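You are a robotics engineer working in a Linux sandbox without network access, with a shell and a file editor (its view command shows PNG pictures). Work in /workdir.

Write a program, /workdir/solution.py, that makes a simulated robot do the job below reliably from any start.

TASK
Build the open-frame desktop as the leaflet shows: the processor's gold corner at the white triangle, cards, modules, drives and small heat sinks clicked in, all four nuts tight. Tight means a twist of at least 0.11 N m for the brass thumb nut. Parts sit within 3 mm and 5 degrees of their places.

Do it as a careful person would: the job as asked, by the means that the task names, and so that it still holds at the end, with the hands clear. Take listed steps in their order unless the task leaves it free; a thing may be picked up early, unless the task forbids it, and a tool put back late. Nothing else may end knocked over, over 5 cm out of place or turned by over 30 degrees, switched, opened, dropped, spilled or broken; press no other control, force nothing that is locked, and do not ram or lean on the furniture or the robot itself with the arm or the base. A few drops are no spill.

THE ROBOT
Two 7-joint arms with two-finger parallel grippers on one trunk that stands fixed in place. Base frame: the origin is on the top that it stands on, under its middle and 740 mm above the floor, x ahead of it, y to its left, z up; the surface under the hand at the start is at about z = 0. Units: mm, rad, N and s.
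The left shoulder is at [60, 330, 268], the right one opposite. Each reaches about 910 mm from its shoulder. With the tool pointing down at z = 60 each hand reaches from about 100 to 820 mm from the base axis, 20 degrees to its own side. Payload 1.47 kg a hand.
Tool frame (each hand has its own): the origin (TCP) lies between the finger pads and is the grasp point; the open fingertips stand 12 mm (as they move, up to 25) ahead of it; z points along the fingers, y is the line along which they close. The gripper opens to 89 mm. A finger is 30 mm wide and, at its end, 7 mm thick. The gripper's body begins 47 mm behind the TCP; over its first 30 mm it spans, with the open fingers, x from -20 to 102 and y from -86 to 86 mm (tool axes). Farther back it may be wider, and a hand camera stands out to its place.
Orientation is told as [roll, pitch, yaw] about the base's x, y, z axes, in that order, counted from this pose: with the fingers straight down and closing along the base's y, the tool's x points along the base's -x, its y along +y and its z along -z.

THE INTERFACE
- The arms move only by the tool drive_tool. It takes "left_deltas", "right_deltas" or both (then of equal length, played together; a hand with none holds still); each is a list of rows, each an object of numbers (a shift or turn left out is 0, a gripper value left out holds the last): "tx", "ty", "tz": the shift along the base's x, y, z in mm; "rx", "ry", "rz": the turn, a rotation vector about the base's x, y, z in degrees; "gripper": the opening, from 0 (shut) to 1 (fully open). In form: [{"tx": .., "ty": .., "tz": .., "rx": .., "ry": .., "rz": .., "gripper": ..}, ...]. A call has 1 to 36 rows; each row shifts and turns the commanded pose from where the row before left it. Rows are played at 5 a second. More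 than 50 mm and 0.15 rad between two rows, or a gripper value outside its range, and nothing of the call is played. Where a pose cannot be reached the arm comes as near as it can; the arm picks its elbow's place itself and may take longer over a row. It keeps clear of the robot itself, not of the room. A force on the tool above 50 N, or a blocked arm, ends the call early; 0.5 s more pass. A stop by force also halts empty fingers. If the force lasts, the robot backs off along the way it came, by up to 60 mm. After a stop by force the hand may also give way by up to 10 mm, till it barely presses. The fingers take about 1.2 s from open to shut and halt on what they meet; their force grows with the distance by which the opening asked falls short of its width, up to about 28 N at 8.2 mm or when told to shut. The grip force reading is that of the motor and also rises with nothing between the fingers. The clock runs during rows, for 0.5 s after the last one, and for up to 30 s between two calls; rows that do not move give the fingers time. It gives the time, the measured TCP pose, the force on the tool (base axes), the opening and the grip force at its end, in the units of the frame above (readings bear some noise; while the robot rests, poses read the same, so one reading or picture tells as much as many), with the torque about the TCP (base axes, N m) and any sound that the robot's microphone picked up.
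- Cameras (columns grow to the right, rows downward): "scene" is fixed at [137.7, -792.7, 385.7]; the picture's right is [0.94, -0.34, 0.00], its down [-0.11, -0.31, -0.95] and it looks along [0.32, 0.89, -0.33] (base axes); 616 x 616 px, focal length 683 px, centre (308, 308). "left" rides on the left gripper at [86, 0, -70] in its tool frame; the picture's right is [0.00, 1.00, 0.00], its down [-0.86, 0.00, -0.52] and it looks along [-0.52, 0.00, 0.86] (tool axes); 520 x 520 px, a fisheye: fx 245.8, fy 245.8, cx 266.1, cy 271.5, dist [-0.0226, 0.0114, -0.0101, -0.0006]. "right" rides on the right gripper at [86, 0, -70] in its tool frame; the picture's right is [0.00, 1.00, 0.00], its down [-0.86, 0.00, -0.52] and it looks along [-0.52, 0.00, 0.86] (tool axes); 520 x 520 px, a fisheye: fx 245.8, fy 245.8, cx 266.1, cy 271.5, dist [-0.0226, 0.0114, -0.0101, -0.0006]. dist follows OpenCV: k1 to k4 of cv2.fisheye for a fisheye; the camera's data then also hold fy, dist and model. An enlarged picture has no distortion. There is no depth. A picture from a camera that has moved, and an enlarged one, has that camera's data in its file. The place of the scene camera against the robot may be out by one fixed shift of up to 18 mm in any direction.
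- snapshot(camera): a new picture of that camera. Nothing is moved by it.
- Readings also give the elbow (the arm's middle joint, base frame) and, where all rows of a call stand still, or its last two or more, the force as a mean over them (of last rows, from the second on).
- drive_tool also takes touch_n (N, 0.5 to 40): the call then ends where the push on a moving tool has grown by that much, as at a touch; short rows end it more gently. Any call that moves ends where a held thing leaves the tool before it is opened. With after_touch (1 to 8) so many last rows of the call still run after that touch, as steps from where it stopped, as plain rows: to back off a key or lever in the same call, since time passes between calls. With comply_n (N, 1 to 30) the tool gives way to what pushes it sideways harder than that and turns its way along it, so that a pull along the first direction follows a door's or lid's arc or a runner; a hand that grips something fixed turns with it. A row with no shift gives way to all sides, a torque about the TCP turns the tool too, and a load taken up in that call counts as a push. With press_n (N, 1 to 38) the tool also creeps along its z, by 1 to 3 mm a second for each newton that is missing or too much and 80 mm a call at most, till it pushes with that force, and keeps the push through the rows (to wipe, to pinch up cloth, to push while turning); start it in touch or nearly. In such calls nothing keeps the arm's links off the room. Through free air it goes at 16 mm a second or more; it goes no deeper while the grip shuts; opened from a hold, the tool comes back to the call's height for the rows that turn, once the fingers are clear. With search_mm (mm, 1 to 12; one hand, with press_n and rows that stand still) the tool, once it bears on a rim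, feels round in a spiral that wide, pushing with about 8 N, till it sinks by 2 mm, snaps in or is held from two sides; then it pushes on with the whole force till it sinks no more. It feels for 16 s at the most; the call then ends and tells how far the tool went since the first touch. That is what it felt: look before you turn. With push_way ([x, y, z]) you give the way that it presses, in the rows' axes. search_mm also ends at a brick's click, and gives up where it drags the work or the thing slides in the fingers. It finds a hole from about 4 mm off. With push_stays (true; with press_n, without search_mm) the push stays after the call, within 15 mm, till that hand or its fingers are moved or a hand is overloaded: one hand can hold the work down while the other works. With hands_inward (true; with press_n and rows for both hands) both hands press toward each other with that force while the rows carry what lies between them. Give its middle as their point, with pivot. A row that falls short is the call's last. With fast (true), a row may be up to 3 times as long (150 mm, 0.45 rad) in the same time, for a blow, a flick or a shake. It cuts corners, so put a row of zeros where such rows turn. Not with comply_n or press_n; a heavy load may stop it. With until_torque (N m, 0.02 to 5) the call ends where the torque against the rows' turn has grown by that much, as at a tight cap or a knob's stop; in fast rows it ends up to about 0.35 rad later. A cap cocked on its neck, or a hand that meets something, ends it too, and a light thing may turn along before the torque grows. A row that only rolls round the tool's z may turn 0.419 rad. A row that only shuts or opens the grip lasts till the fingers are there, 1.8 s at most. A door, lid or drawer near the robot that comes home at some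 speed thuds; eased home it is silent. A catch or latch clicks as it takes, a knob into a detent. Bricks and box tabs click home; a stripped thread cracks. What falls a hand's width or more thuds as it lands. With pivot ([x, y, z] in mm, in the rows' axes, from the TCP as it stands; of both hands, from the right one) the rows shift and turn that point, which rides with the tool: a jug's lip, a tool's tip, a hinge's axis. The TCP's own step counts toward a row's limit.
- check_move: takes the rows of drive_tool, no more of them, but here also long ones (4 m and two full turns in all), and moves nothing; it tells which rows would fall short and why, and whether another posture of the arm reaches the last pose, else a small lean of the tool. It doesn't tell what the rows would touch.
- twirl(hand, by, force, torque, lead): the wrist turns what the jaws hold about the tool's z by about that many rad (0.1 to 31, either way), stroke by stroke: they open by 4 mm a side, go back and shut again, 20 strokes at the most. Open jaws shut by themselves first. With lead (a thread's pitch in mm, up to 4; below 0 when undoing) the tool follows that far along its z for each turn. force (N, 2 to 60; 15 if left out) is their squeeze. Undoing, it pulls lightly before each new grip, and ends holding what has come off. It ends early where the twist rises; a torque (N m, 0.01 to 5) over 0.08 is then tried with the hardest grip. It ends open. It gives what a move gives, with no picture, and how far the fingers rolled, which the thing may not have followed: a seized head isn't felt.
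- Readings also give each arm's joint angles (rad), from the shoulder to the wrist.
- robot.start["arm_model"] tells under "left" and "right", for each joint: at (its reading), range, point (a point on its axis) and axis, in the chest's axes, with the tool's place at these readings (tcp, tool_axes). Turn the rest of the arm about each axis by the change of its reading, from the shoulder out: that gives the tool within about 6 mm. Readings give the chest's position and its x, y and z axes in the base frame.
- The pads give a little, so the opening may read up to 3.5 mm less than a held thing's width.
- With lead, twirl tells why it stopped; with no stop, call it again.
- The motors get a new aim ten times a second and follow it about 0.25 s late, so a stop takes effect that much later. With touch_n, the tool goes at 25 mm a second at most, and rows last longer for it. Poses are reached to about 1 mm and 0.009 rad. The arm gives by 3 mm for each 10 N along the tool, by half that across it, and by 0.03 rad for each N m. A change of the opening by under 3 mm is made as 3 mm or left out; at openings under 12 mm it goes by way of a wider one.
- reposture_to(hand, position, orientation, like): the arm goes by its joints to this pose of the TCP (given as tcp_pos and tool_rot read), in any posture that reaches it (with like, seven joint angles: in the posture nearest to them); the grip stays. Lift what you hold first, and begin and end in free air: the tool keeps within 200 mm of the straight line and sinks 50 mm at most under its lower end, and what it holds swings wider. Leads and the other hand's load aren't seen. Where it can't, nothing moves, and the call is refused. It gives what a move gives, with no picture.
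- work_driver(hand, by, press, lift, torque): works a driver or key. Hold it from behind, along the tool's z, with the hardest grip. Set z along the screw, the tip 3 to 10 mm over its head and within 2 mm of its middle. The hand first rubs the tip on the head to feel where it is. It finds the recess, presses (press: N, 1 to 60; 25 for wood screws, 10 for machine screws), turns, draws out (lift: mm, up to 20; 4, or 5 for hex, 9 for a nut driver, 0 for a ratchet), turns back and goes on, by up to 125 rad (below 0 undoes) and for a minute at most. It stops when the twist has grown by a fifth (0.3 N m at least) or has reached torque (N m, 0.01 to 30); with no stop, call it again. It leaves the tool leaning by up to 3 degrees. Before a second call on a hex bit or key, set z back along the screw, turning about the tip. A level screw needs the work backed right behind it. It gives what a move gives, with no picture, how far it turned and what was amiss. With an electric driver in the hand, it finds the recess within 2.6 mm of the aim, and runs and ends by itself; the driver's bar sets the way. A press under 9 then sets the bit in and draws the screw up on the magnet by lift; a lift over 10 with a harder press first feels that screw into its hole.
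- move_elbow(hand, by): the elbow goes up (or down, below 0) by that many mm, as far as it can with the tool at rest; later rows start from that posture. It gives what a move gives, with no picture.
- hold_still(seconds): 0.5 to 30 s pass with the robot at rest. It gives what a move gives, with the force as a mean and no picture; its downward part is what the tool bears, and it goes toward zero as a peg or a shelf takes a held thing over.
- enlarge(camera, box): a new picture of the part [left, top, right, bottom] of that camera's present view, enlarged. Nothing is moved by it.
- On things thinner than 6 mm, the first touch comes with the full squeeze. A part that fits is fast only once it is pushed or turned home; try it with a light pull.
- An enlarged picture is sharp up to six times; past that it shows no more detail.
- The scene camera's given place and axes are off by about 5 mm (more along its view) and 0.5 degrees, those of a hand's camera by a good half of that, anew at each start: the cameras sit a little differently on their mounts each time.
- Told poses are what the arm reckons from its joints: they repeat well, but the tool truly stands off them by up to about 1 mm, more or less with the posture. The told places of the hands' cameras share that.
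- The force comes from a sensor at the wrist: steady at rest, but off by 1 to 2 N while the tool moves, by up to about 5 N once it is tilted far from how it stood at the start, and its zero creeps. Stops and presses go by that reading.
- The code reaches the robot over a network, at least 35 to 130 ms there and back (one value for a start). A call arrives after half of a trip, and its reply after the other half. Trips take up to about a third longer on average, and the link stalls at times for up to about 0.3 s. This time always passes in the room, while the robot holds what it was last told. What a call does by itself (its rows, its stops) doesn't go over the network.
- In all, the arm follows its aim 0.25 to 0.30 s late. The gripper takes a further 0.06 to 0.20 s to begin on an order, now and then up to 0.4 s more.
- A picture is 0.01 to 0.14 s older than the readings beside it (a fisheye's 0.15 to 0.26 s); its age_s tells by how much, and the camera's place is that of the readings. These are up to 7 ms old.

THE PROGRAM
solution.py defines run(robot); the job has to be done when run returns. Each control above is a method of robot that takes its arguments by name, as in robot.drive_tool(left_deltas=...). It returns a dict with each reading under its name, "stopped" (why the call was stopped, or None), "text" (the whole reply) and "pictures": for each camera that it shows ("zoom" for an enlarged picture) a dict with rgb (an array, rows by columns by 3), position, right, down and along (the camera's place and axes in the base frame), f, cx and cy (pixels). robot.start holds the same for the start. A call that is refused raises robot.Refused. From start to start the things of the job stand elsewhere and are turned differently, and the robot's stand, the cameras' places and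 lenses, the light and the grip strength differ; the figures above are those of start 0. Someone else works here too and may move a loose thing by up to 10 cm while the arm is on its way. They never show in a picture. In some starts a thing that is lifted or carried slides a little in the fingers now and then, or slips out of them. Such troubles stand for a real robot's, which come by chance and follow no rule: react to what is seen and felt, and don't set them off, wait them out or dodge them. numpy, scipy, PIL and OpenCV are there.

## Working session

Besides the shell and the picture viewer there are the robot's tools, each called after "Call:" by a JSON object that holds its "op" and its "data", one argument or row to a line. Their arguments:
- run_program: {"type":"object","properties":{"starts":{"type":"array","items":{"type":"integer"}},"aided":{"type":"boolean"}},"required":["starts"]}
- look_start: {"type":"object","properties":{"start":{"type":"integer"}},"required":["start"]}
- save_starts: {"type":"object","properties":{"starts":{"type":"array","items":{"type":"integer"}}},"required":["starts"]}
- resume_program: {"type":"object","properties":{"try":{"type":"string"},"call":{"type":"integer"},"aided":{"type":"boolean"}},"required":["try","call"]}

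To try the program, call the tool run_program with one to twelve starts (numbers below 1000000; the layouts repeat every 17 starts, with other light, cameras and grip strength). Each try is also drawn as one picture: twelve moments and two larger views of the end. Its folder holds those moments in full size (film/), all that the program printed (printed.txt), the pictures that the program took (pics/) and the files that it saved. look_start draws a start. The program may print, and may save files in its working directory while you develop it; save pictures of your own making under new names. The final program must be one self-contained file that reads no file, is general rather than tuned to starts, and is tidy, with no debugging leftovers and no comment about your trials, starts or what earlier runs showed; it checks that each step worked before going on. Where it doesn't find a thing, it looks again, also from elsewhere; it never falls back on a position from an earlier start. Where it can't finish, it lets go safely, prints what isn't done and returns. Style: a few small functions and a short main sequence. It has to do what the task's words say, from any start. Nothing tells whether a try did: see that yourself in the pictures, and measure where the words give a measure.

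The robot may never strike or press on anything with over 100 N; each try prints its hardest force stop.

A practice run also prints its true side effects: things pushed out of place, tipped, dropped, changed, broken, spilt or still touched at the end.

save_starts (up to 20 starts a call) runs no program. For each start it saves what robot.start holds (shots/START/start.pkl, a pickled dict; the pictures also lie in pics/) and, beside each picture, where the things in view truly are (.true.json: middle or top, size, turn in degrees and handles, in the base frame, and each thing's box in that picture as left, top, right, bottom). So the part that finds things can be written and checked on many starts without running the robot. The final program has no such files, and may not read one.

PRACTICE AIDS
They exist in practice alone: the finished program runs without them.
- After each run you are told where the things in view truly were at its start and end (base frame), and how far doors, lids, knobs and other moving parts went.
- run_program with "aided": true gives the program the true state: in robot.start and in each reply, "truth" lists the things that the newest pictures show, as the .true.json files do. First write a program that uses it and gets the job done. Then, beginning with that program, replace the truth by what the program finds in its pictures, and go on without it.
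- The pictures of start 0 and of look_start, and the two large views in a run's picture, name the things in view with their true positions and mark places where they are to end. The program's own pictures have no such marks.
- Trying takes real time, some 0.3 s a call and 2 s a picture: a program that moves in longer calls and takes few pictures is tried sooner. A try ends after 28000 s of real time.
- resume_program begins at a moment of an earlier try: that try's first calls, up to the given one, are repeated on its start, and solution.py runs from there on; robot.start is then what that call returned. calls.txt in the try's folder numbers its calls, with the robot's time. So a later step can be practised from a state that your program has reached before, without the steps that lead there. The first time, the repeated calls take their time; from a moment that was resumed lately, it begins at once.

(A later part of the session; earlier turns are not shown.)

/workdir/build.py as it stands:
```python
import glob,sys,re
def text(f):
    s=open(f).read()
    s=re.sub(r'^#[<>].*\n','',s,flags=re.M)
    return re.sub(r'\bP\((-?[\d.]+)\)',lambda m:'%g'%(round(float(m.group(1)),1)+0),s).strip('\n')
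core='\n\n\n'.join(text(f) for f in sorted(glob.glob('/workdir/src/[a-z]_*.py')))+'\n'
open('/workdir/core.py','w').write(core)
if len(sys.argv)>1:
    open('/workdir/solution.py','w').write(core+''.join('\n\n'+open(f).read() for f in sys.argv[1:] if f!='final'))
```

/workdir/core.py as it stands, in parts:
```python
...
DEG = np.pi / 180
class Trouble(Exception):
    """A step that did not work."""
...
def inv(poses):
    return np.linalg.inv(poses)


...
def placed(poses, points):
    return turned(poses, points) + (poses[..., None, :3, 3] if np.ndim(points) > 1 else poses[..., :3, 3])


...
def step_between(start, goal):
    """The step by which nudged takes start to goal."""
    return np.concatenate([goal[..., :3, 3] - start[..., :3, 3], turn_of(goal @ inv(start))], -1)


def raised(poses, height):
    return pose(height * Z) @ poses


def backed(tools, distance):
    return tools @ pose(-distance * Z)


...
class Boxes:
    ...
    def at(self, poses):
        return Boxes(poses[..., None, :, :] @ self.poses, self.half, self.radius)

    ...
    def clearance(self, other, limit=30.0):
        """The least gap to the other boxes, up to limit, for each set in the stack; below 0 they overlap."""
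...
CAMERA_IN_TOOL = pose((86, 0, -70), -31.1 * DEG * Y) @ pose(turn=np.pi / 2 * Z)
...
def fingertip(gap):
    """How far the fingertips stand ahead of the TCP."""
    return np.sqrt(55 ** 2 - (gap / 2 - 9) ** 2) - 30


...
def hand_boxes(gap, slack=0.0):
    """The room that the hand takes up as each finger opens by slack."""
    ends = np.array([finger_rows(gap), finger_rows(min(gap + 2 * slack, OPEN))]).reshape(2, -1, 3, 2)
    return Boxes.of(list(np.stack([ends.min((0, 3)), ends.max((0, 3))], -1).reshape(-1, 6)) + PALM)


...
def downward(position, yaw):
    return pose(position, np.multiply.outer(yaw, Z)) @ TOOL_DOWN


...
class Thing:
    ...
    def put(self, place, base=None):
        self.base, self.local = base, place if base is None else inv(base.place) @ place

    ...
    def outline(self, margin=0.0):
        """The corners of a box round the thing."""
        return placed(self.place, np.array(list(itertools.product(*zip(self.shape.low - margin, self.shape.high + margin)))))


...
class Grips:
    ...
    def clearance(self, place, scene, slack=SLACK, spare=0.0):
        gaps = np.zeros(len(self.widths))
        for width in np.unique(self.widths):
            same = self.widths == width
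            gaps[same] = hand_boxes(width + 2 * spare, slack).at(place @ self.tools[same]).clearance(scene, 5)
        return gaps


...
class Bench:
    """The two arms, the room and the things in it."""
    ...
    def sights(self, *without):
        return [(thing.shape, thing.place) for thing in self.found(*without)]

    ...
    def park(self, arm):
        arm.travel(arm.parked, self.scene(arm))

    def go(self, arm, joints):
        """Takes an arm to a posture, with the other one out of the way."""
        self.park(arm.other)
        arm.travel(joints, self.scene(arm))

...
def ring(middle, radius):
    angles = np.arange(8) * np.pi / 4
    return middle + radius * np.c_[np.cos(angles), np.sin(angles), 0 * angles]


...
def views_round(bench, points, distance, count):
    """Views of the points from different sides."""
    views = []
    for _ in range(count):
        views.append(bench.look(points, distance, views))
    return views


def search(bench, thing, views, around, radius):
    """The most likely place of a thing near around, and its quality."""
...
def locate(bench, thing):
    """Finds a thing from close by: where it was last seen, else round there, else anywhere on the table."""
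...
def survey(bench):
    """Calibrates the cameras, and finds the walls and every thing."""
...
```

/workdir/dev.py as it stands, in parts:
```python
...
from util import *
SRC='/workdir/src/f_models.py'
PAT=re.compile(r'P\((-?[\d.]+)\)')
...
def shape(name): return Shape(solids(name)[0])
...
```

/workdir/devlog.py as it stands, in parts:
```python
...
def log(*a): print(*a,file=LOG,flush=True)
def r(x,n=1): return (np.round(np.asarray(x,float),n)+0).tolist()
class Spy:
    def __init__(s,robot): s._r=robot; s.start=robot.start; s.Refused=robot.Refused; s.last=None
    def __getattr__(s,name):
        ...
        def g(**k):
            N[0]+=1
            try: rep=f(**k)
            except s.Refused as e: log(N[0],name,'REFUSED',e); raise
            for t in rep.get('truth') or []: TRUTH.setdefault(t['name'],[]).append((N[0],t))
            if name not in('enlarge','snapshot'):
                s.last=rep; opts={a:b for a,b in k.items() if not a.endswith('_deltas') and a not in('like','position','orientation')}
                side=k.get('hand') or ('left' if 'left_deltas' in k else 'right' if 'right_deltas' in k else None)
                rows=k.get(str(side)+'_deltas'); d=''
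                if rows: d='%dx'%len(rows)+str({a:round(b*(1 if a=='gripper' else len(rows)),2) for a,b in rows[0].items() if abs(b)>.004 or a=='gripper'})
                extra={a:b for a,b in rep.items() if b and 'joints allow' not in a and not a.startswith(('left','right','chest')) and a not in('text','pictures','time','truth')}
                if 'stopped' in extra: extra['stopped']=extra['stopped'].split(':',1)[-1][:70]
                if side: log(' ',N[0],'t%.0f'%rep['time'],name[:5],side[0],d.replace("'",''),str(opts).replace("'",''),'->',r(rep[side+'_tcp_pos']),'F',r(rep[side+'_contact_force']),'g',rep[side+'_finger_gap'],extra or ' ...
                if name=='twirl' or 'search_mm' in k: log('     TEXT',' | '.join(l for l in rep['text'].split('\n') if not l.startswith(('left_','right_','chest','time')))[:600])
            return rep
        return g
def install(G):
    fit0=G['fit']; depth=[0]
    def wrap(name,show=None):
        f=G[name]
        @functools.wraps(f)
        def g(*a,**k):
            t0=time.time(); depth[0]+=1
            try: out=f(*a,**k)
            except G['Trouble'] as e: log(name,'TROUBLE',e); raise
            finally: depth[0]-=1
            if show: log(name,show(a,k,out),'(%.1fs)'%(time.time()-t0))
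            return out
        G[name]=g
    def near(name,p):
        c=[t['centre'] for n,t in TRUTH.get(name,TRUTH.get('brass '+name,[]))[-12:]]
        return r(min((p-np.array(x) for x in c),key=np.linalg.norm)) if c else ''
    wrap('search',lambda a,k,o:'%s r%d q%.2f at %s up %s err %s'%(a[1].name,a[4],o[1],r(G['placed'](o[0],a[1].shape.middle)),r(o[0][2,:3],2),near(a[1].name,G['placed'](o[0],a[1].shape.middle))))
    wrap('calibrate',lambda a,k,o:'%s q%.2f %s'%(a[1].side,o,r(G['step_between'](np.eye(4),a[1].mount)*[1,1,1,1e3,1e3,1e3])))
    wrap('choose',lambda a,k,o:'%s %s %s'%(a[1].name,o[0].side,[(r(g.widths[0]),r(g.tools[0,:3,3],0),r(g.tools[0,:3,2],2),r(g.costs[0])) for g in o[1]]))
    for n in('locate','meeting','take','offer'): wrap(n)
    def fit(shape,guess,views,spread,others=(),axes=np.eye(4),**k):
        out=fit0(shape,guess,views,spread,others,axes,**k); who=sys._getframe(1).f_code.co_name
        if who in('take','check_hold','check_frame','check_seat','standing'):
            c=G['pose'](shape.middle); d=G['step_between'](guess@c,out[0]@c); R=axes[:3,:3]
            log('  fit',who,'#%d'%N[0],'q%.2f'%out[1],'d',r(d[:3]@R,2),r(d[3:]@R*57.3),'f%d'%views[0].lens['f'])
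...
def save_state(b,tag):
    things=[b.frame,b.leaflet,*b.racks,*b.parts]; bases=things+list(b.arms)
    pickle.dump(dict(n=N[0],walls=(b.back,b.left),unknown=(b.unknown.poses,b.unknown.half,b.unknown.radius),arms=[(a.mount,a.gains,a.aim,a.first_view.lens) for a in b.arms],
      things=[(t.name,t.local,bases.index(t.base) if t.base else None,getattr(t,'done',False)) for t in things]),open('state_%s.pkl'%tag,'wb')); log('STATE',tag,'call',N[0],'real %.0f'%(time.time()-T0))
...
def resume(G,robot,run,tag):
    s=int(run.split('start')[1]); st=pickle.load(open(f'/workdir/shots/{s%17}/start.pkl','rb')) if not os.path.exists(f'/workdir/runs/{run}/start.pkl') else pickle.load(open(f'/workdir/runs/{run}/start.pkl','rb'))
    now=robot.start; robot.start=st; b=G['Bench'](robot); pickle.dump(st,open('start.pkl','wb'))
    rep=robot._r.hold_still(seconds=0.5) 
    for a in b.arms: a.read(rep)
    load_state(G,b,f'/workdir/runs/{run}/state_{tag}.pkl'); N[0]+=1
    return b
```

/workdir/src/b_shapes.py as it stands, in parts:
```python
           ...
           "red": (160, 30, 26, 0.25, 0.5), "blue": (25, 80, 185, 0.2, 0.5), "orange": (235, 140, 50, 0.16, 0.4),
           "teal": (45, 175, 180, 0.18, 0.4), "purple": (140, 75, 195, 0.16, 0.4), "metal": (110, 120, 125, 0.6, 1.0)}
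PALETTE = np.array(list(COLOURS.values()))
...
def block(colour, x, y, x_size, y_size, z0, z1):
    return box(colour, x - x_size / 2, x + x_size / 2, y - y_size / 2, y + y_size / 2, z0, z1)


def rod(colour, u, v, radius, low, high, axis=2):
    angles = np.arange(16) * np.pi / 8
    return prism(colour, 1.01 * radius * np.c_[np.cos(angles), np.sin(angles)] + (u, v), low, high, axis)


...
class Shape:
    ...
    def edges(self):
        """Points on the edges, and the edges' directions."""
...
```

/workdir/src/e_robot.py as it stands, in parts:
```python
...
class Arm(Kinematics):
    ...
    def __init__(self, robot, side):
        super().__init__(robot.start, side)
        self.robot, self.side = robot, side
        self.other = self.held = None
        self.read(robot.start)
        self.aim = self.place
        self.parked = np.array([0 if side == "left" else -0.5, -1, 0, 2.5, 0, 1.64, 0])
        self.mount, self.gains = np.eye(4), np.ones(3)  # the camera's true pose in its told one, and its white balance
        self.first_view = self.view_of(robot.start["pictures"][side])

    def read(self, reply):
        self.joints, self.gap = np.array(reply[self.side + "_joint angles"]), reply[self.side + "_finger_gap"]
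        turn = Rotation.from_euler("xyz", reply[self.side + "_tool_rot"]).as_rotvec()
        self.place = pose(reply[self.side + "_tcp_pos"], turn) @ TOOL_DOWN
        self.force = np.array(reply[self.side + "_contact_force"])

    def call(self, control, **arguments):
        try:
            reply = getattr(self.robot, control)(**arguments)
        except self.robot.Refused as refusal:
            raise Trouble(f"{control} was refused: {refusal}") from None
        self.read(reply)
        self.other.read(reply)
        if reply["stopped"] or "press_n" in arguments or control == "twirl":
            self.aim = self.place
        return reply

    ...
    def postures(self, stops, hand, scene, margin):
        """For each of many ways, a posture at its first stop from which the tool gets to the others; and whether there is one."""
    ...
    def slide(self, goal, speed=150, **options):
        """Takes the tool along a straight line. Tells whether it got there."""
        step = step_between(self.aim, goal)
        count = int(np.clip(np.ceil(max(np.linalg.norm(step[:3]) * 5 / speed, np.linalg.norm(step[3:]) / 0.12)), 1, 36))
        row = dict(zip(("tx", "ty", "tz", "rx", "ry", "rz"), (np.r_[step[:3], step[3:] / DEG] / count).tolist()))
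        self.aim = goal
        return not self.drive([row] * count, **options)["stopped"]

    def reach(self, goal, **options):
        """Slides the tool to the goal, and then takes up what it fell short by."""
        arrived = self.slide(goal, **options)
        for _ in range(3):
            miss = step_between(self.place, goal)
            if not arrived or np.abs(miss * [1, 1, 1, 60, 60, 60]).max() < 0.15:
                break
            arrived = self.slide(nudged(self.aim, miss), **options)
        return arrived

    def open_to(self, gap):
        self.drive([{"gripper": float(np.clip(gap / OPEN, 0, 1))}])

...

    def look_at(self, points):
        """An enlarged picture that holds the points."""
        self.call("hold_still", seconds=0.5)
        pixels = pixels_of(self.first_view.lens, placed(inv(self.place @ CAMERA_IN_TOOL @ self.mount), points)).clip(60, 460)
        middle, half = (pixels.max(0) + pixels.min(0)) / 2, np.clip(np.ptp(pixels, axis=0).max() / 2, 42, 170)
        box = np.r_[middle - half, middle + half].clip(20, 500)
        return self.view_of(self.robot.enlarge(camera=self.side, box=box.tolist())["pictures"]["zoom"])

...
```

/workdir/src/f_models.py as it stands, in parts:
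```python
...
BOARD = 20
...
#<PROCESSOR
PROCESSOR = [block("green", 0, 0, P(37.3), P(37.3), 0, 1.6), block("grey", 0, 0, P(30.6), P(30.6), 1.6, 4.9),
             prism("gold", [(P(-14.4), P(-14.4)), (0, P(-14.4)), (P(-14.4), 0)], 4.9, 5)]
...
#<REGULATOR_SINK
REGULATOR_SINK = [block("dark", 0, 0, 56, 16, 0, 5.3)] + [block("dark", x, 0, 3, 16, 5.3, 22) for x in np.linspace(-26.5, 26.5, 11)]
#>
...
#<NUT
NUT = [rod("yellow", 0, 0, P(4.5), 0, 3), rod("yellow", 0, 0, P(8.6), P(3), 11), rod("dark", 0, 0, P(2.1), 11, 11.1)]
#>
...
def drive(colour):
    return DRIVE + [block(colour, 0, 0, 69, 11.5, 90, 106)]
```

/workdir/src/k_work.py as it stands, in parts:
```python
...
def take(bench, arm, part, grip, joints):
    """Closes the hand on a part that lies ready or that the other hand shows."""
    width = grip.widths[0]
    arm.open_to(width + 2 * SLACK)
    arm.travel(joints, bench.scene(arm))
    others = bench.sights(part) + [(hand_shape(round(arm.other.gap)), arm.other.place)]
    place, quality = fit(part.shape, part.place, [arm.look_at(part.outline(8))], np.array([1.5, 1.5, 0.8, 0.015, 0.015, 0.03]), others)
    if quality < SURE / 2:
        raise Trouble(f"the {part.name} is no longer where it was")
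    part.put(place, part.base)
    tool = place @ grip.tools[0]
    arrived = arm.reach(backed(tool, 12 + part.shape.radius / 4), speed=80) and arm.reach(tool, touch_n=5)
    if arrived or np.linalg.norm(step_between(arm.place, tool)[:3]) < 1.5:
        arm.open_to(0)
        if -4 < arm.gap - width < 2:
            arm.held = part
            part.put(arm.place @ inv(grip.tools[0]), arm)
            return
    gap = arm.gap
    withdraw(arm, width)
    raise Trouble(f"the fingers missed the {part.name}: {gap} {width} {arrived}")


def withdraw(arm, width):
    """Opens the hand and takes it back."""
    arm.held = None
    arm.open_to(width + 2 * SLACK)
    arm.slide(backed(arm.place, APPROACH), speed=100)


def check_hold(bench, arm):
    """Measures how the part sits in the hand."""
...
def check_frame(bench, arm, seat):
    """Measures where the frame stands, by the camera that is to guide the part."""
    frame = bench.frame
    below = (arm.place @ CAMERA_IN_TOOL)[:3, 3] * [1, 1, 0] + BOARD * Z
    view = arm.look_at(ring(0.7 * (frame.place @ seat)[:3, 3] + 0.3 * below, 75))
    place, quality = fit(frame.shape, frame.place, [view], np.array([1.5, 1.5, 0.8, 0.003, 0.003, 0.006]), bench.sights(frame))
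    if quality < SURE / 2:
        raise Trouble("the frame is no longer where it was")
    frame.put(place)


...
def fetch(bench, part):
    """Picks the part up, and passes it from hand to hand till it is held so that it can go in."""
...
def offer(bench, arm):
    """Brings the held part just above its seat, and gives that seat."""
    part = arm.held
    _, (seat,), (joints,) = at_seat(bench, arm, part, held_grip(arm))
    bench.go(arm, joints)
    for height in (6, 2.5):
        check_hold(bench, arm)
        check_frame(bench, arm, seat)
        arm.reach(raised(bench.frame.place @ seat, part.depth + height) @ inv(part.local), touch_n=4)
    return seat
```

View /workdir/v/a.png

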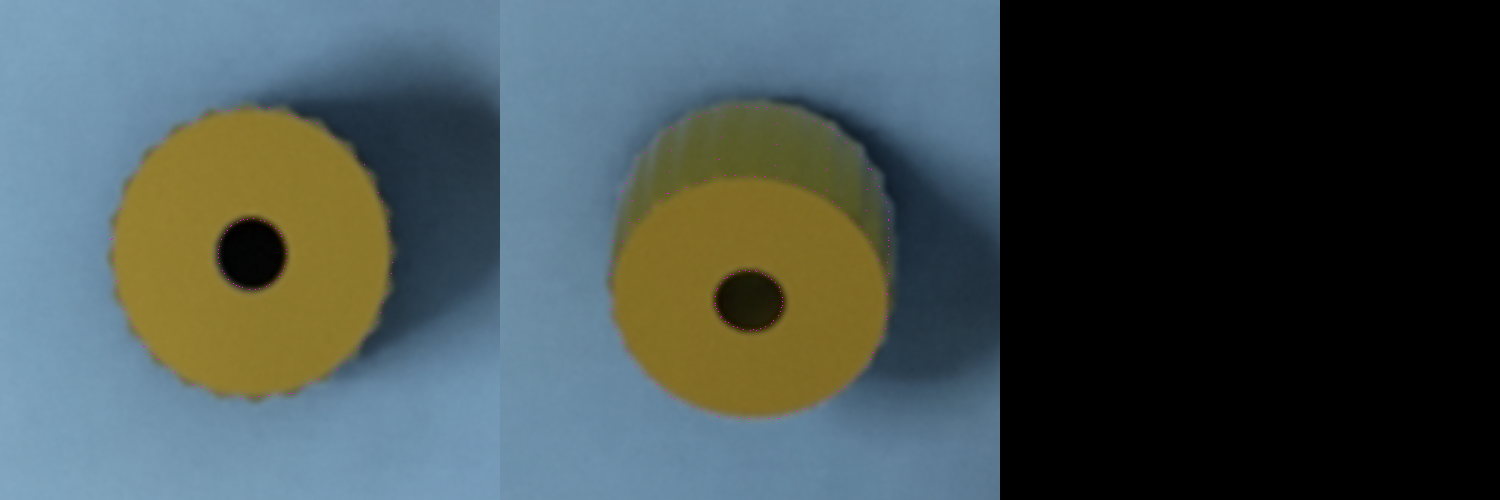

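```bash
cd /workdir; python3 - <<'EOF'
import re
def sub(f,a,b,n=1):
    s=open('src/'+f).read(); assert a in s,(f,a); open('src/'+f,'w').write(s.replace(a,b) if n==0 else s.replace(a,b,n))
sub('b_shapes.py','"metal": (110, 120, 125, 0.6, 1.0)}','"metal": (110, 120, 125, 0.6, 1.0),\n           "ochre": (118, 102, 42, 0.26, 0.55)}')
sub('f_models.py','NUT = [rod("yellow", 0, 0, P(4.5), 0, 3), rod("yellow", 0, 0, P(8.6), P(3), 11), rod("dark", 0, 0, P(2.1), 11, 11.1)]','NUT = [rod("ochre", 0, 0, P(4.5), 0, 3), rod("ochre", 0, 0, P(8.6), P(3), 11), rod("metal", 0, 0, P(2.1), 11, 11.1)]')
sub('f_models.py','REGULATOR_SINK = [block("dark", 0, 0, 56, 16, 0, 5.3)] + [block("dark", x, 0, 3, 16, 5.3, 22) for x in np.linspace(-26.5, 26.5, 11)]',
 'REGULATOR_SINK = ([block("dark", 0, 0, 56, 16, 0, P(5.3))]\n                  + [block("dark", x, y, 3, 3, 5, 22) for x in np.linspace(-26.5, 26.5, 11) for y in (-6.5, 0, 6.5)])')
sub('f_models.py','block("green", 0, 0, P(37.3), P(37.3), 0, 1.6), block("grey", 0, 0, P(30.6), P(30.6), 1.6, 4.9),','block("green", 0, 0, P(37.5), P(37.5), 0, P(1.6)), block("grey", 0, 0, P(31.2), P(31.2), 1.6, 4.9),')
s=open('src/e_robot.py').read()
a=s.index('    def reach(self'); b=s.index('    def open_to')
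s=s[:a]+'''    def push(self, force, depth):
        """Lowers the hand slowly, giving way to the sides, till it pushes with the force. Tells whether something clicked."""
        clicks = self.clicks
        self.slide(raised(self.aim, -depth), speed=8, touch_n=force, comply_n=2)
        return self.clicks > clicks

'''+s[b:]
s=s.replace('''        self.other.read(reply)
        if reply["stopped"] or "press_n" in arguments or control == "twirl":''','''        self.other.read(reply)
        self.clicks += "snap" in reply.get("heard", "")
        if reply["stopped"] or "comply_n" in arguments or control == "twirl":''')
s=s.replace("        self.other = self.held = None\n","        self.other, self.held, self.clicks = None, None, 0\n")
s=s.replace('def look_at(self, points):','def look_at(self, points, widest=170):').replace('max() / 2, 42, 170)','max() / 2, 42, widest)')
open('src/e_robot.py','w').write(s)
sub('k_work.py','arrived = arm.reach(backed(tool, 12 + part.shape.radius / 4), speed=80) and arm.reach(tool, touch_n=5)','arrived = arm.slide(backed(tool, 12 + part.shape.radius / 4), speed=80) and arm.slide(tool, speed=15, touch_n=5)')
sub('k_work.py','''    below = (arm.place @ CAMERA_IN_TOOL)[:3, 3] * [1, 1, 0] + BOARD * Z
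    view = arm.look_at(ring(0.7 * (frame.place @ seat)[:3, 3] + 0.3 * below, 75))''','''    points = frame.shape.edges[0]
    view = arm.look_at(placed(frame.place, points[np.linalg.norm(points - seat[:3, 3], axis=1) < 75]), 115)''')
sub('k_work.py','''    for height in (6, 2.5):
        check_hold(bench, arm)
        check_frame(bench, arm, seat)
        arm.reach(raised(bench.frame.place @ seat, part.depth + height) @ inv(part.local), touch_n=4)''','''    for height in (7, 2.5):
        check_hold(bench, arm)
        check_frame(bench, arm, seat)
        arm.slide(raised(bench.frame.place @ seat, part.depth + height) @ inv(part.local), speed=4 * height, touch_n=4)''')
open('src/k_work.py','a').write('''

def press_home(bench, part):
    """Presses on the part with shut fingertips till it clicks."""
    top = placed(part.place, part.shape.high * Z)
    tools = downward(top + (fingertip(0) + 3) * Z, np.arctan2(*part.place[1::-1, 0]) + np.arange(-30, 330, 15) * DEG)
    crossing = np.abs(tools[:, :3, 0] @ part.place[:3, 0])
    for arm in sorted(bench.arms, key=lambda arm: np.linalg.norm(arm.place[:3, 3] - top)):
        scene = bench.scene(arm, part, parked=True)
        joints, found = arm.postures([raised(tools, 25), tools], hand_boxes(0), scene, 5)
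        found &= (hand_boxes(0).at(raised(tools, -6)).clearance(scene) > 2) & (crossing > 0.6)
        if found.any():
            best = np.argmin(np.where(found, np.abs(joints - arm.joints).max(1) - 3 * crossing, np.inf))
            arm.open_to(0)
            bench.go(arm, joints[best])
            arm.slide(tools[best], speed=40)
            clicked = any(arm.push(force, 12 + force / 2) for force in (15, 26, 34, 40))
            arm.slide(raised(arm.place, 30), speed=60)
            return clicked
    raise Trouble(f"no hand gets at the {part.name}")
''')
EOF
cat > exp.py <<'EOF'
import sys; sys.path.insert(0,'/workdir')
import devlog, traceback
from devlog import log, r
SURE=0.14
def run(robot):
    devlog.install(globals()); robot=devlog.Spy(robot)
    bench=Bench(robot); survey(bench); devlog.save_state(bench,'survey'); log('walls',bench.back,bench.left)
    for k,part in enumerate(bench.parts):
        log('=====',part.name); devlog.save_state(bench,k); arm=None
        try:
            locate(bench,part); arm=fetch(bench,part); seat=offer(bench,arm); S=bench.frame.place@seat
            def h(tag):
                d=step_between(S,part.place); log('HEIGHT',tag,r(d[:3]@bench.frame.place[:3,:3],1),'F',r(arm.force),'clicks',arm.clicks); return d[2]
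            c0=arm.clicks
            arm.push(4,part.depth+8); z=h('touch')
            if isinstance(part,Nut):
                for i in range(5):
                    rep=arm.call('twirl',hand=arm.side,by=25,lead=0.7,torque=0.15); h('twirl')
                    if rep['stopped'] or 'rose' in rep['text'] or 'rises' in rep['text']: break
                part.put(S,bench.frame); withdraw(arm,18)
            else:
                if z>2.5: arm.push(9,z+8); z=h('9N')
                if z>max(2.5,part.depth-3):
                    arm.drive([{'tz':0}]*5,press_n=10,push_way=[0,0,-1],search_mm=3); z=h('search'); arm.call('hold_still',seconds=.5); arm.aim=arm.place; arm.push(3,3);h('after')
                click=k not in (0,3,4)
                if click: arm.push(15,z+12); h('15N')
                check_hold(bench,arm); h('seen'); part.put(S,bench.frame); withdraw(arm,arm.gap)
                if click and arm.clicks==c0: log('PRESSED',press_home(bench,part))
            place,q=standing(bench,part); log('STANDING',r(step_between(S,place)*[1,1,1,57,57,57]),'q',r(q,2),'truth',devlog.near(part.name,placed(S,part.shape.middle)))
        except Trouble as e:
            log('FAILED',e)
            for a in bench.arms:
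                if a.held:
                    a.slide(raised(a.place,60)); part.put(part.place); part.local=None; a.held=None; bench.go(a,a.parked); a.open_to(89)
    for a in bench.arms: bench.park(a)
    devlog.save_state(bench,'end')
def standing(bench,part):
    return fit(part.shape,part.place,views_round(bench,part.outline(10),230,1),np.array([1,1,2,.02,.02,.02]),bench.sights(part))
EOF
python3 - <<'EOF'
s=open('/workdir/devlog.py').read()
a=s.index("    def near(name,p):"); b=s.index("    wrap('search'")
near=s[a:b]; s=s[:a]+s[b:]
s=s.replace("def install(G):","".join(l[4:]+"\n" for l in near.splitlines())+"def install(G):")
s=s.replace("def __init__(s,robot): s._r=robot;","def __init__(s,robot): pickle.dump(robot.start,open('start.pkl','wb')); s._r=robot;")
s=s.replace("if name=='twirl' or 'search_mm' in k: log(","if name=='twirl' or 'search_mm' in k or (rep.get('heard') and rep['heard']!='snap'): log(")
s=s.replace("not in('text','pictures','time','truth')","not in('text','pictures','time','truth','stops so far')").replace("[-1][:70]","[-1][:55]")
open('/workdir/devlog.py','w').write(s)
EOF
python3 build.py exp.py; python3 -c "import solution"
```

```text
(no output)
```

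Call:
{"op": "run_program", "data": {
  "starts": [0,2,5,12],
  "aided": true
}}

```text
start 0: the program crashed; ended at 1302 s after 570 calls; force stops 1, the hardest at 50 N; side effects: rig power is still touched; picture: runs/014_start0/film.png
truly, at the start (base frame, mm): computer frame middle [381.0, 117.0, 40.0], turned -89.0 degrees; processor middle [445.0, -188.0, 20.0], turned -96.0 degrees; processor cooler middle [129.0, 39.0, 13.0], turned -136.0 degrees; cooler fan middle [125.0, -197.0, 8.0], turned -49.0 degrees; network card middle [368.0, 556.0, 11.0], turned 95.0 degrees; graphics card middle [343.0, 457.0, 44.0], turned -90.0 degrees; memory stick middle [345.0, 409.0, 26.0], turned -90.0 degrees; memory stick middle [345.0, 365.0, 26.0], turned -90.0 degrees; teal disk drive middle [516.0, -328.0, 61.0], turned -96.0 degrees; orange disk drive middle [472.0, -323.0, 61.0], turned -96.0 degrees; purple disk drive middle [427.0, -319.0, 61.0], turned -96.0 degrees; power module middle [561.0, -247.0, 11.0], turned -26.0 degrees; flash module middle [519.0, -205.0, 30.0], turned -96.0 degrees; coin cell middle [522.0, -161.0, 18.0], turned -96.0 degrees; chipset heat sink middle [302.0, -256.0, 7.0], turned -180.0 degrees; regulator heat sink middle [346.0, -322.0, 8.0], turned -111.0 degrees
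truly, at the end (base frame, mm): computer frame middle [381.0, 117.0, 40.0], turned -89.0 degrees; processor middle [406.0, 120.0, 28.0], turned -89.0 degrees; processor cooler middle [405.0, 120.0, 43.0], turned -89.0 degrees; cooler fan middle [406.0, 120.0, 64.0], turned -89.0 degrees; network card middle [368.0, 556.0, 11.0], turned 95.0 degrees; graphics card middle [343.0, 457.0, 44.0], turned -90.0 degrees; memory stick middle [405.0, 183.0, 42.0], turned -89.0 degrees; memory stick middle [406.0, 55.0, 41.0], turned -89.0 degrees; teal disk drive middle [516.0, -328.0, 61.0], turned -96.0 degrees; orange disk drive middle [471.0, -323.0, 61.0], turned -96.0 degrees; purple disk drive middle [427.0, -319.0, 61.0], turned -96.0 degrees; power module middle [409.0, -109.0, 210.0], turned -126.0 degrees; flash module middle [519.0, -205.0, 30.0], turned -96.0 degrees; coin cell middle [522.0, -161.0, 18.0], turned -96.0 degrees; chipset heat sink middle [293.0, 120.0, 29.0], turned -89.0 degrees; regulator heat sink middle [346.0, -322.0, 8.0], turned -111.0 degrees
Traceback (most recent call last):
  File "solution.py", line 1481, in run
    a.slide(raised(a.place,60)); part.put(part.place); part.local=None; a.held=None; bench.go(a,a.parked); a.open_to(89)
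                                                                                     ~~~~~~~~^^^^^^^^^^^^
  File "solution.py", line 1104, in go
    arm.travel(joints, self.scene(arm))
    ~~~~~~~~~~^^^^^^^^^^^^^^^^^^^^^^^^^
  File "solution.py", line 792, in travel
    reply = self.call("reposture_to", hand=self.side, position=tool[:3, 3].tolist(),
  File "solution.py", line 724, in call
    raise Trouble(f"{control} was refused: {refusal}") from None
<run_path>.Trouble: reposture_to was refused: it found no way there; nothing moved

start 2: the program ran to its end; ended at 1478 s after 987 calls; force stops 0; side effects: none; picture: runs/014_start2/film.png
truly, at the start (base frame, mm): computer frame middle [375.0, 140.0, 40.0], turned -90.0 degrees; processor middle [449.0, -175.0, 20.0], turned -84.0 degrees; processor cooler middle [323.0, -92.0, 13.0], turned 160.0 degrees; cooler fan middle [309.0, -223.0, 8.0], turned -89.0 degrees; network card middle [256.0, 507.0, 44.0], turned -101.0 degrees; graphics card middle [353.0, 459.0, 11.0], turned 16.0 degrees; memory stick middle [224.0, 417.0, 26.0], turned -101.0 degrees; memory stick middle [216.0, 373.0, 26.0], turned -101.0 degrees; teal disk drive middle [548.0, -297.0, 61.0], turned -84.0 degrees; orange disk drive middle [503.0, -302.0, 61.0], turned -84.0 degrees; purple disk drive middle [459.0, -307.0, 61.0], turned -84.0 degrees; power module middle [525.0, -222.0, 29.0], turned -84.0 degrees; flash module middle [525.0, -177.0, 30.0], turned -84.0 degrees; coin cell middle [519.0, -133.0, 18.0], turned -84.0 degrees; chipset heat sink middle [117.0, -242.0, 7.0], turned -120.0 degrees; regulator heat sink middle [367.0, -346.0, 8.0], turned 148.0 degrees
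truly, at the end (base frame, mm): computer frame middle [376.0, 140.0, 40.0], turned -90.0 degrees; processor middle [400.0, 143.0, 28.0], turned -90.0 degrees; processor cooler middle [406.0, 143.0, 60.0], turned 57.0 degrees; cooler fan middle [336.0, 121.0, 33.0], turned -106.0 degrees; network card middle [438.0, 296.0, 60.0], turned -90.0 degrees; graphics card middle [351.0, 460.0, 11.0], turned 12.0 degrees; memory stick middle [401.0, 206.0, 42.0], turned -90.0 degrees; memory stick middle [400.0, 80.0, 42.0], turned -90.0 degrees; teal disk drive middle [390.0, 9.0, 71.0], turned 90.0 degrees; orange disk drive middle [345.0, 9.0, 71.0], turned 90.0 degrees; purple disk drive middle [435.0, 9.0, 71.0], turned 90.0 degrees; power module middle [303.0, -212.0, 7.0], turned 147.0 degrees; flash module middle [288.0, 218.0, 46.0], turned -89.0 degrees; coin cell middle [519.0, -133.0, 18.0], turned -84.0 degrees; chipset heat sink middle [288.0, 144.0, 29.0], turned 180.0 degrees; regulator heat sink middle [456.0, 143.0, 33.0], turned 90.0 degrees

start 5: the program ran to its end; ended at 1566 s after 861 calls; force stops 0; side effects: none; picture: runs/014_start5/film.png
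truly, at the start (base frame, mm): computer frame middle [296.0, 230.0, 40.0], turned -87.0 degrees; processor middle [447.0, -81.0, 20.0], turned -87.0 degrees; processor cooler middle [336.0, -149.0, 13.0], turned -86.0 degrees; cooler fan middle [133.0, -199.0, 8.0], turned 121.0 degrees; network card middle [470.0, 630.0, 44.0], turned -90.0 degrees; graphics card middle [454.0, 583.0, 44.0], turned -90.0 degrees; memory stick middle [455.0, 535.0, 26.0], turned -90.0 degrees; memory stick middle [455.0, 491.0, 26.0], turned -90.0 degrees; teal disk drive middle [540.0, -208.0, 61.0], turned -87.0 degrees; orange disk drive middle [495.0, -210.0, 61.0], turned -87.0 degrees; purple disk drive middle [450.0, -213.0, 61.0], turned -87.0 degrees; power module middle [576.0, -150.0, 10.0], turned 43.0 degrees; flash module middle [522.0, -86.0, 30.0], turned -87.0 degrees; coin cell middle [519.0, -42.0, 18.0], turned -87.0 degrees; chipset heat sink middle [249.0, -253.0, 7.0], turned 57.0 degrees; regulator heat sink middle [369.0, -252.0, 8.0], turned -147.0 degrees
truly, at the end (base frame, mm): computer frame middle [297.0, 231.0, 40.0], turned -87.0 degrees; processor middle [321.0, 236.0, 28.0], turned -87.0 degrees; processor cooler middle [369.0, -61.0, 13.0], turned -86.0 degrees; cooler fan middle [322.0, 235.0, 38.0], turned 93.0 degrees; network card middle [350.0, 391.0, 60.0], turned -87.0 degrees; graphics card middle [256.0, 324.0, 50.0], turned -95.0 degrees; memory stick middle [318.0, 299.0, 42.0], turned -87.0 degrees; memory stick middle [325.0, 173.0, 42.0], turned -87.0 degrees; teal disk drive middle [319.0, 101.0, 71.0], turned -87.0 degrees; orange disk drive middle [291.0, 364.0, 50.0], turned 64.0 degrees; purple disk drive middle [364.0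, 104.0, 71.0], turned -87.0 degrees; power module middle [576.0, -150.0, 10.0], turned 44.0 degrees; flash module middle [205.0, 305.0, 46.0], turned -87.0 degrees; coin cell middle [519.0, -42.0, 18.0], turned -87.0 degrees; chipset heat sink middle [209.0, 231.0, 30.0], turned 92.0 degrees; regulator heat sink middle [376.0, 239.0, 33.0], turned -87.0 degrees

start 12: the program crashed; ended at 785 s after 564 calls; force stops 0; side effects: rig nut3 is still touched; picture: runs/014_start12/film.png
truly, at the start (base frame, mm): computer frame middle [292.0, 115.0, 40.0], turned 10.0 degrees; processor middle [437.0, -163.0, 20.0], turned -94.0 degrees; processor cooler middle [598.0, -244.0, 13.0], turned 3.0 degrees; cooler fan middle [292.0, -227.0, 8.0], turned 85.0 degrees; network card middle [527.0, 490.0, 8.0], turned -73.0 degrees; graphics card middle [252.0, 418.0, 44.0], turned -97.0 degrees; memory stick middle [248.0, 371.0, 26.0], turned -97.0 degrees; memory stick middle [243.0, 327.0, 26.0], turned -97.0 degrees; teal disk drive middle [513.0, -300.0, 61.0], turned -94.0 degrees; orange disk drive middle [468.0, -298.0, 61.0], turned -94.0 degrees; purple disk drive middle [423.0, -295.0, 61.0], turned -94.0 degrees; power module middle [503.0, -223.0, 29.0], turned -94.0 degrees; flash module middle [511.0, -178.0, 30.0], turned -94.0 degrees; coin cell middle [513.0, -133.0, 18.0], turned -94.0 degrees; chipset heat sink middle [146.0, -277.0, 7.0], turned -148.0 degrees; regulator heat sink middle [364.0, -256.0, 11.0], turned -74.0 degrees
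truly, at the end (base frame, mm): computer frame middle [292.0, 115.0, 40.0], turned 10.0 degrees; processor middle [436.0, -165.0, 20.0], turned -92.0 degrees; processor cooler middle [598.0, -244.0, 13.0], turned 3.0 degrees; cooler fan middle [285.0, 139.0, 36.0], turned 100.0 degrees; network card middle [527.0, 490.0, 8.0], turned -73.0 degrees; graphics card middle [252.0, 418.0, 44.0], turned -97.0 degrees; memory stick middle [248.0, 371.0, 26.0], turned -97.0 degrees; memory stick middle [243.0, 327.0, 26.0], turned -97.0 degrees; teal disk drive middle [513.0, -300.0, 61.0], turned -94.0 degrees; orange disk drive middle [468.0, -298.0, 61.0], turned -94.0 degrees; purple disk drive middle [423.0, -295.0, 61.0], turned -94.0 degrees; power module middle [503.0, -223.0, 29.0], turned -94.0 degrees; flash module middle [511.0, -178.0, 30.0], turned -94.0 degrees; coin cell middle [513.0, -133.0, 18.0], turned -94.0 degrees; chipset heat sink middle [321.0, -531.0, 11.0], turned -140.0 degrees; regulator heat sink middle [276.0, 194.0, 33.0], turned -170.0 degrees
Traceback (most recent call last):
  File "solution.py", line 1481, in run
    a.slide(raised(a.place,60)); part.put(part.place); part.local=None; a.held=None; bench.go(a,a.parked); a.open_to(89)
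                                                                                     ~~~~~~~~^^^^^^^^^^^^
  File "solution.py", line 1104, in go
    arm.travel(joints, self.scene(arm))
    ~~~~~~~~~~^^^^^^^^^^^^^^^^^^^^^^^^^
  File "solution.py", line 792, in travel
    reply = self.call("reposture_to", hand=self.side, position=tool[:3, 3].tolist(),
  File "solution.py", line 724, in call
    raise Trouble(f"{control} was refused: {refusal}") from None
<run_path>.Trouble: reposture_to was refused: it found no way there; nothing moved
```

```bash
cd /workdir; cat > lg.py <<'EOF'
"""lg.py RUN [part indices | -v idx]: compact view of dev.txt"""
import sys,re
t=open(f'/workdir/runs/{sys.argv[1]}/dev.txt').read().split('=====')
verbose='-v' in sys.argv; idx=[int(a) for a in sys.argv[2:] if a!='-v'] or range(len(t)-1)
for k in idx:
    L=t[k+1].splitlines(); out=[]
    if verbose:
        print(k,'\n'.join(l[:210].replace(', ',',') for l in L if not ' repos ' in l or 'stopped' in l or 'heard' in l)); continue
    for l in L[1:]:
        w=l.split()
        if l.startswith('STATE'): out.append('@'+w[3])
        elif l.startswith('  fit'): out.append('%s%s:%.1f'%({'take':'T','check_hold':'h','check_frame':'f'}.get(w[1],'s'),w[3][2:],sum(x*x for x in eval(re.search(r'd (\[.*?\])',l).group(1)))**.5))
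        elif l.startswith('search'): out.append('S'+re.search(r'r(\d+) q(\S+)',l).group(1)+'q'+re.search(r' q\d(\S+)',l).group(1))
        elif l.startswith('choose'): m=re.search(r'(left|right) (\[.*\])',l); g=eval(m.group(2)); out.append(m.group(1)[0].upper()+str([x[0] for x in g]).replace(' ','')) if g[0][3] else None
        elif l.startswith('HEIGHT'): out.append(w[1]+re.search(r'\[.*?\]',l).group(0).replace(' ',''))
        elif l.startswith(('FAILED','PRESSED','STANDING','RETRY')): out.append(l.replace(', ',',')[:130])
        elif 'heard' in l and 'TEXT' not in l: out.append('<'+re.search(r"'heard': '(.*?)'",l).group(1)+'>')
        elif 'passed its limit' in l or 'left the' in l or 'REFUSED' in l: out.append('!'+l.strip()[:12]+l[-60:])
    print(k,L[0].strip()[:9],*out)
EOF
python3 lg.py 014_start2
```

```text
0 processor @100 S20q.49 R[30.6] T.45:1.5 h.27:2.0 h.21:2.8 f.18:0.6 h.21:0.0 f.13:0.1 touch[-0.7,-0.5,-0.3] h.16:0.2 seen[-0.9,-0.6,-0.4] s.50:2.7 STANDING [1.5,-0.8,-2.1,0.5,-2.2,-0.2] q 0.5 truth [-0.7,0.5,-1.7]
1 chipset h @139 S20q.64 R[34.0] T.41:1.5 h.30:1.0 h.25:1.1 f.15:1.3 h.37:0.4 f.21:0.3 touch[-0.3,0.4,-1.0] 15N[-0.4,0.3,-1.0] h.26:0.4 seen[-0.4,0.6,-0.9] <snap> PRESSED True s.24:1.9 STANDING [0.5,-0.7,-1.7,0.0,0.3,-0.3] q 0.24 truth [-2.1,0.9,0.8]
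2 regulator @184 S20q.52 R[22.0,56.0] T.51:1.8 h.43:0.8 h.37:0.8 T.35:4.3 h.30:0.5 h.29:1.0 f.25:2.5 h.15:0.5 f.19:0.2 touch[-0.2,-0.1,-0.2] 15N[0.1,0.4,-0.4] h.12:0.4 seen[0.2,0.6,-0.2] <snap> PRESSED True s.19:1.7 STANDING [0.7,-0.2,-1.5,-0.6,0.2,0.0] q 0.19 truth [0.1,-0.7,-0.5]
3 processor @248 S20q.48 L[60.0] T.17:2.1 h.45:6.0 h.39:0.5 f.13:0.5 h.37:0.6 f.13:0.3 touch[0.3,0.9,47.4] 9N[0.7,2.0,47.1] h.39:0.3 seen[0.6,2.0,46.9] s.06:1.1 STANDING [-0.2,-0.3,1.0,0.2,0.1,0.1] q 0.06 truth [-3.3,2.5,-18.4]
4 cooler fa @289 S20q.62 L[60.0] T.30:1.8 h.28:1.1 h.34:0.4 f.11:0.2 h.34:0.3 f.12:0.3 touch[-0.1,0.6,33.9] 9N[0.5,1.3,33.8] search[3.1,4.6,33.4] after[3.7,4.5,33.5] h.33:0.3 seen[3.8,4.2,33.9] s.06:2.4 STANDING [1.5,-1.8,0.3,0.1,0.1,0.7] q 0.06 truth [-1.8,0.4,-35.9]
5 thumb nut @333 S20q.88 R[17.6] T.42:0.4 h.30:2.3 h.29:0.5 f.12:1.1 h.30:0.5 f.12:0.3 touch[-0.8,1.1,10.8] twirl[-2.0,2.5,11.5] s.63:3.5 STANDING [1.5,-1.1,3.0,0.3,1.0,-0.4] q 0.63 truth 
6 thumb nut @370 S20q.82 R[17.6] T.59:0.8 h.57:1.7 h.28:0.6 f.20:0.5 h.31:0.5 f.19:0.1 touch[-0.6,0.8,20.4] twirl[-0.6,-0.7,16.8] s.07:2.6 STANDING [0.9,-0.5,-2.3,0.1,0.1,0.1] q 0.07 truth 
7 thumb nut @407 S20q.83 R[17.6] T.40:0.6 h.33:2.7 h.34:0.5 f.10:1.0 h.30:0.5 f.07:0.6 FAILED the frame is no longer where it was <thud>
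8 thumb nut @438 S20q.69 L[17.6] T.56:1.9 h.60:2.0 h.50:0.8 f.17:1.2 h.50:0.3 f.19:0.2 touch[0.4,0.4,20.9] twirl[0.8,1.0,17.3] s.05:0.4 STANDING [0.4,0.0,0.2,0.0,0.0,0.2] q 0.05 truth 
9 memory st @476 S20q.47 L[6.6] T.42:1.0 h.29:1.4 h.21:1.0 f.16:0.7 h.17:0.9 f.14:0.5 touch[1.0,1.0,23.1] 9N[3.2,1.7,21.9] search[1.1,0.3,10.4] after[1.3,1.1,9.8] 15N[0.8,0.9,3.1] h.13:0.6 seen[1.1,0.4,2.9] <snap> PRESSED True s.33:2.9 STANDING [0.8,-0.3,2.8,0.2,-0.3,0.0] q 0.33 truth [-0.3,-0.1,-4.1]
10 memory st @530 S20q.46 L[6.6] T.41:0.3 h.27:2.0 h.21:1.8 f.16:0.7 h.22:0.7 f.09:0.2 touch[0.5,0.7,6.6] 9N[0.5,0.8,6.6] <snap> search[1.0,1.1,2.5] after[0.9,1.0,2.5] 15N[0.9,1.0,2.5] h.16:0.4 seen[0.7,0.9,2.8] s.46:3.0 STANDING [0.9,0.8,2.9,0.7,-0.5,-0.1] q 0.46 truth [-0.8,-0.6,-4.2]
11 power mod @576 S20q.26 R[52.0] T.25:1.4 h.18:0.4 h.14:1.6 f.07:0.6 h.16:1.3 f.04:0.9 FAILED the frame is no longer where it was <thud>
12 flash mod @608 S20q.56 L[6.2] T.37:2.5 h.21:0.3 h.19:0.5 f.11:0.4 h.24:0.6 f.20:0.4 touch[-0.1,0.8,5.2] 9N[-0.2,1.3,4.3] search[0.3,1.2,4.1] after[0.1,1.0,4.1] 15N[0.1,1.4,4.1] h.23:0.5 seen[-0.5,1.2,3.9] <snap> PRESSED True s.45:3.7 STANDING [0.4,0.2,3.7,-0.1,0.2,0.8] q 0.45 truth [-0.4,0.0,-4.7]Traceback (most recent call last):
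  File "/workdir/lg.py", line 14, in <module>
    elif l.startswith('choose'): m=re.search(r'(left|right) (\[.*\])',l); g=eval(m.group(2)); out.append(m.group(1)[0].upper()+str([x[0] for x in g]).replace(' ','')) if g[0][3] else None
                                                                                 ^^^^^^^
AttributeError: 'NoneType' object has no attribute 'group'
```

```bash
cd /workdir; sed -i "s/elif l.startswith('choose'): m=/elif l.startswith('choose') and 'TROUBLE' not in l: m=/" lg.py; python3 lg.py 014_start2 13 14 15 16 17 18; python3 lg.py 014_start2 -v 5 6 | grep -A1 -i "twirl" | cut -c1-700; grep TEXT runs/014_start2/dev.txt | cut -c1-600 | sed -n 2,4p
```

```text
13 coin cell @658 S150q.22 S20q.09 !678 repostur78 reposture_to REFUSED it found no way there; nothing moved S520q.33 S520q.79 S20q.96 FAILED no grip gets the coin cell into its place
14 network c @791 S20q.38 L[10.6] T.45:1.0 h.33:0.5 h.32:0.5 f.22:0.8 h.31:0.1 f.18:0.2 touch[0.0,0.0,4.0] 9N[0.0,0.2,4.0] 15N[0.2,0.6,3.9] h.33:0.7 seen[0.2,-0.1,3.7] <snap> PRESSED True s.40:2.7 STANDING [0.8,0.0,2.3,-0.1,-0.8,0.2] q 0.4 truth [3.2,0.1,-4.6]
15 graphics  @842 S20q.62 L[10.5,15.4] T.55:1.7 FAILED the fingers missed the graphics card: 0.8 10.5 True
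16 orange di @860 S20q.52 R[11.6] T.44:3.1 h.22:3.4 h.12:1.4 f.28:0.5 h.12:0.1 f.29:0.2 touch[-0.2,0.5,5.9] 9N[-0.2,0.7,5.7] <snap> 15N[0.1,0.3,4.4] h.09:0.3 seen[0.0,0.9,4.4] s.31:5.5 STANDING [0.1,-0.3,5.5,0.1,0.3,-0.2] q 0.31 truth [-0.8,0.2,-6.3]
17 teal disk @900 S20q.39 R[11.6] T.26:1.1 h.19:3.7 h.13:1.4 f.20:0.1 h.13:0.6 f.22:0.3 touch[-0.2,0.8,23.6] 9N[-0.1,1.0,4.8] 15N[0.0,1.5,4.8] h.13:1.3 seen[-0.3,0.7,5.4] <snap> PRESSED True s.37:8.2 STANDING [0.1,0.0,8.1,-0.1,0.7,-0.2] q 0.37 truth [-1.0,-0.1,-6.4]
18 purple di @945 S20q.36 R[11.6] T.22:2.1 h.11:2.9 h.11:1.3 f.20:0.5 h.10:0.2 f.20:0.4 touch[0.0,0.2,5.8] 9N[0.2,0.5,5.7] <snap> 15N[0.2,-0.4,4.5] h.08:1.5 seen[2.0,0.0,3.6] s.51:11.2 STANDING [-0.1,0.3,11.2,1.2,0.5,-0.4] q 0.51 truth [-0.7,0.1,-6.5] @987
  364 t581 twirl r  {hand: right,by: 25,lead: 0.7,torque: 0.15} -> [374.9,169.0,110.1] F [-0.3,1.3,1.2] g 0.0 {'stopped': 'the grip shut on nothing','fingers rolled': 7.819,'strokes': 4}
     TEXT fingers rolled: 7.819 | strokes: 4 | stopped: the grip shut on nothing
HEIGHT twirl [-2.0,2.5,11.5] F [-0.3,1.3,1.2] clicks 1
  365 t582 drive r 1x{gripper: 0.29} {} -> [374.9,168.5,109.3] F [-0.1,0.4,-0.1] g 25.9 
--
  401 t647 twirl r  {hand: right,by: 25,lead: 0.7,torque: 0.15} -> [424.3,167.5,115.5] F [0.2,0.6,0.1] g 0.0 {'stopped': 'the grip shut on nothing','fingers rolled': 3.142,'strokes': 2}
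     TEXT fingers rolled: 3.142 | strokes: 2 | stopped: the grip shut on nothing
HEIGHT twirl [-0.6,-0.7,16.8] F [0.2,0.6,0.1] clicks 1
  402 t648 drive r 1x{gripper: 0.29} {} -> [424.3,167.5,115.5] F [0.3,0.6,0.0] g 25.9 
     TEXT fingers rolled: 7.819 | strokes: 4 | stopped: the grip shut on nothing
     TEXT fingers rolled: 3.142 | strokes: 2 | stopped: the grip shut on nothing
     TEXT right joints allow a turn about the tool's z of: [5.061, -5.236] | heard: thud
```

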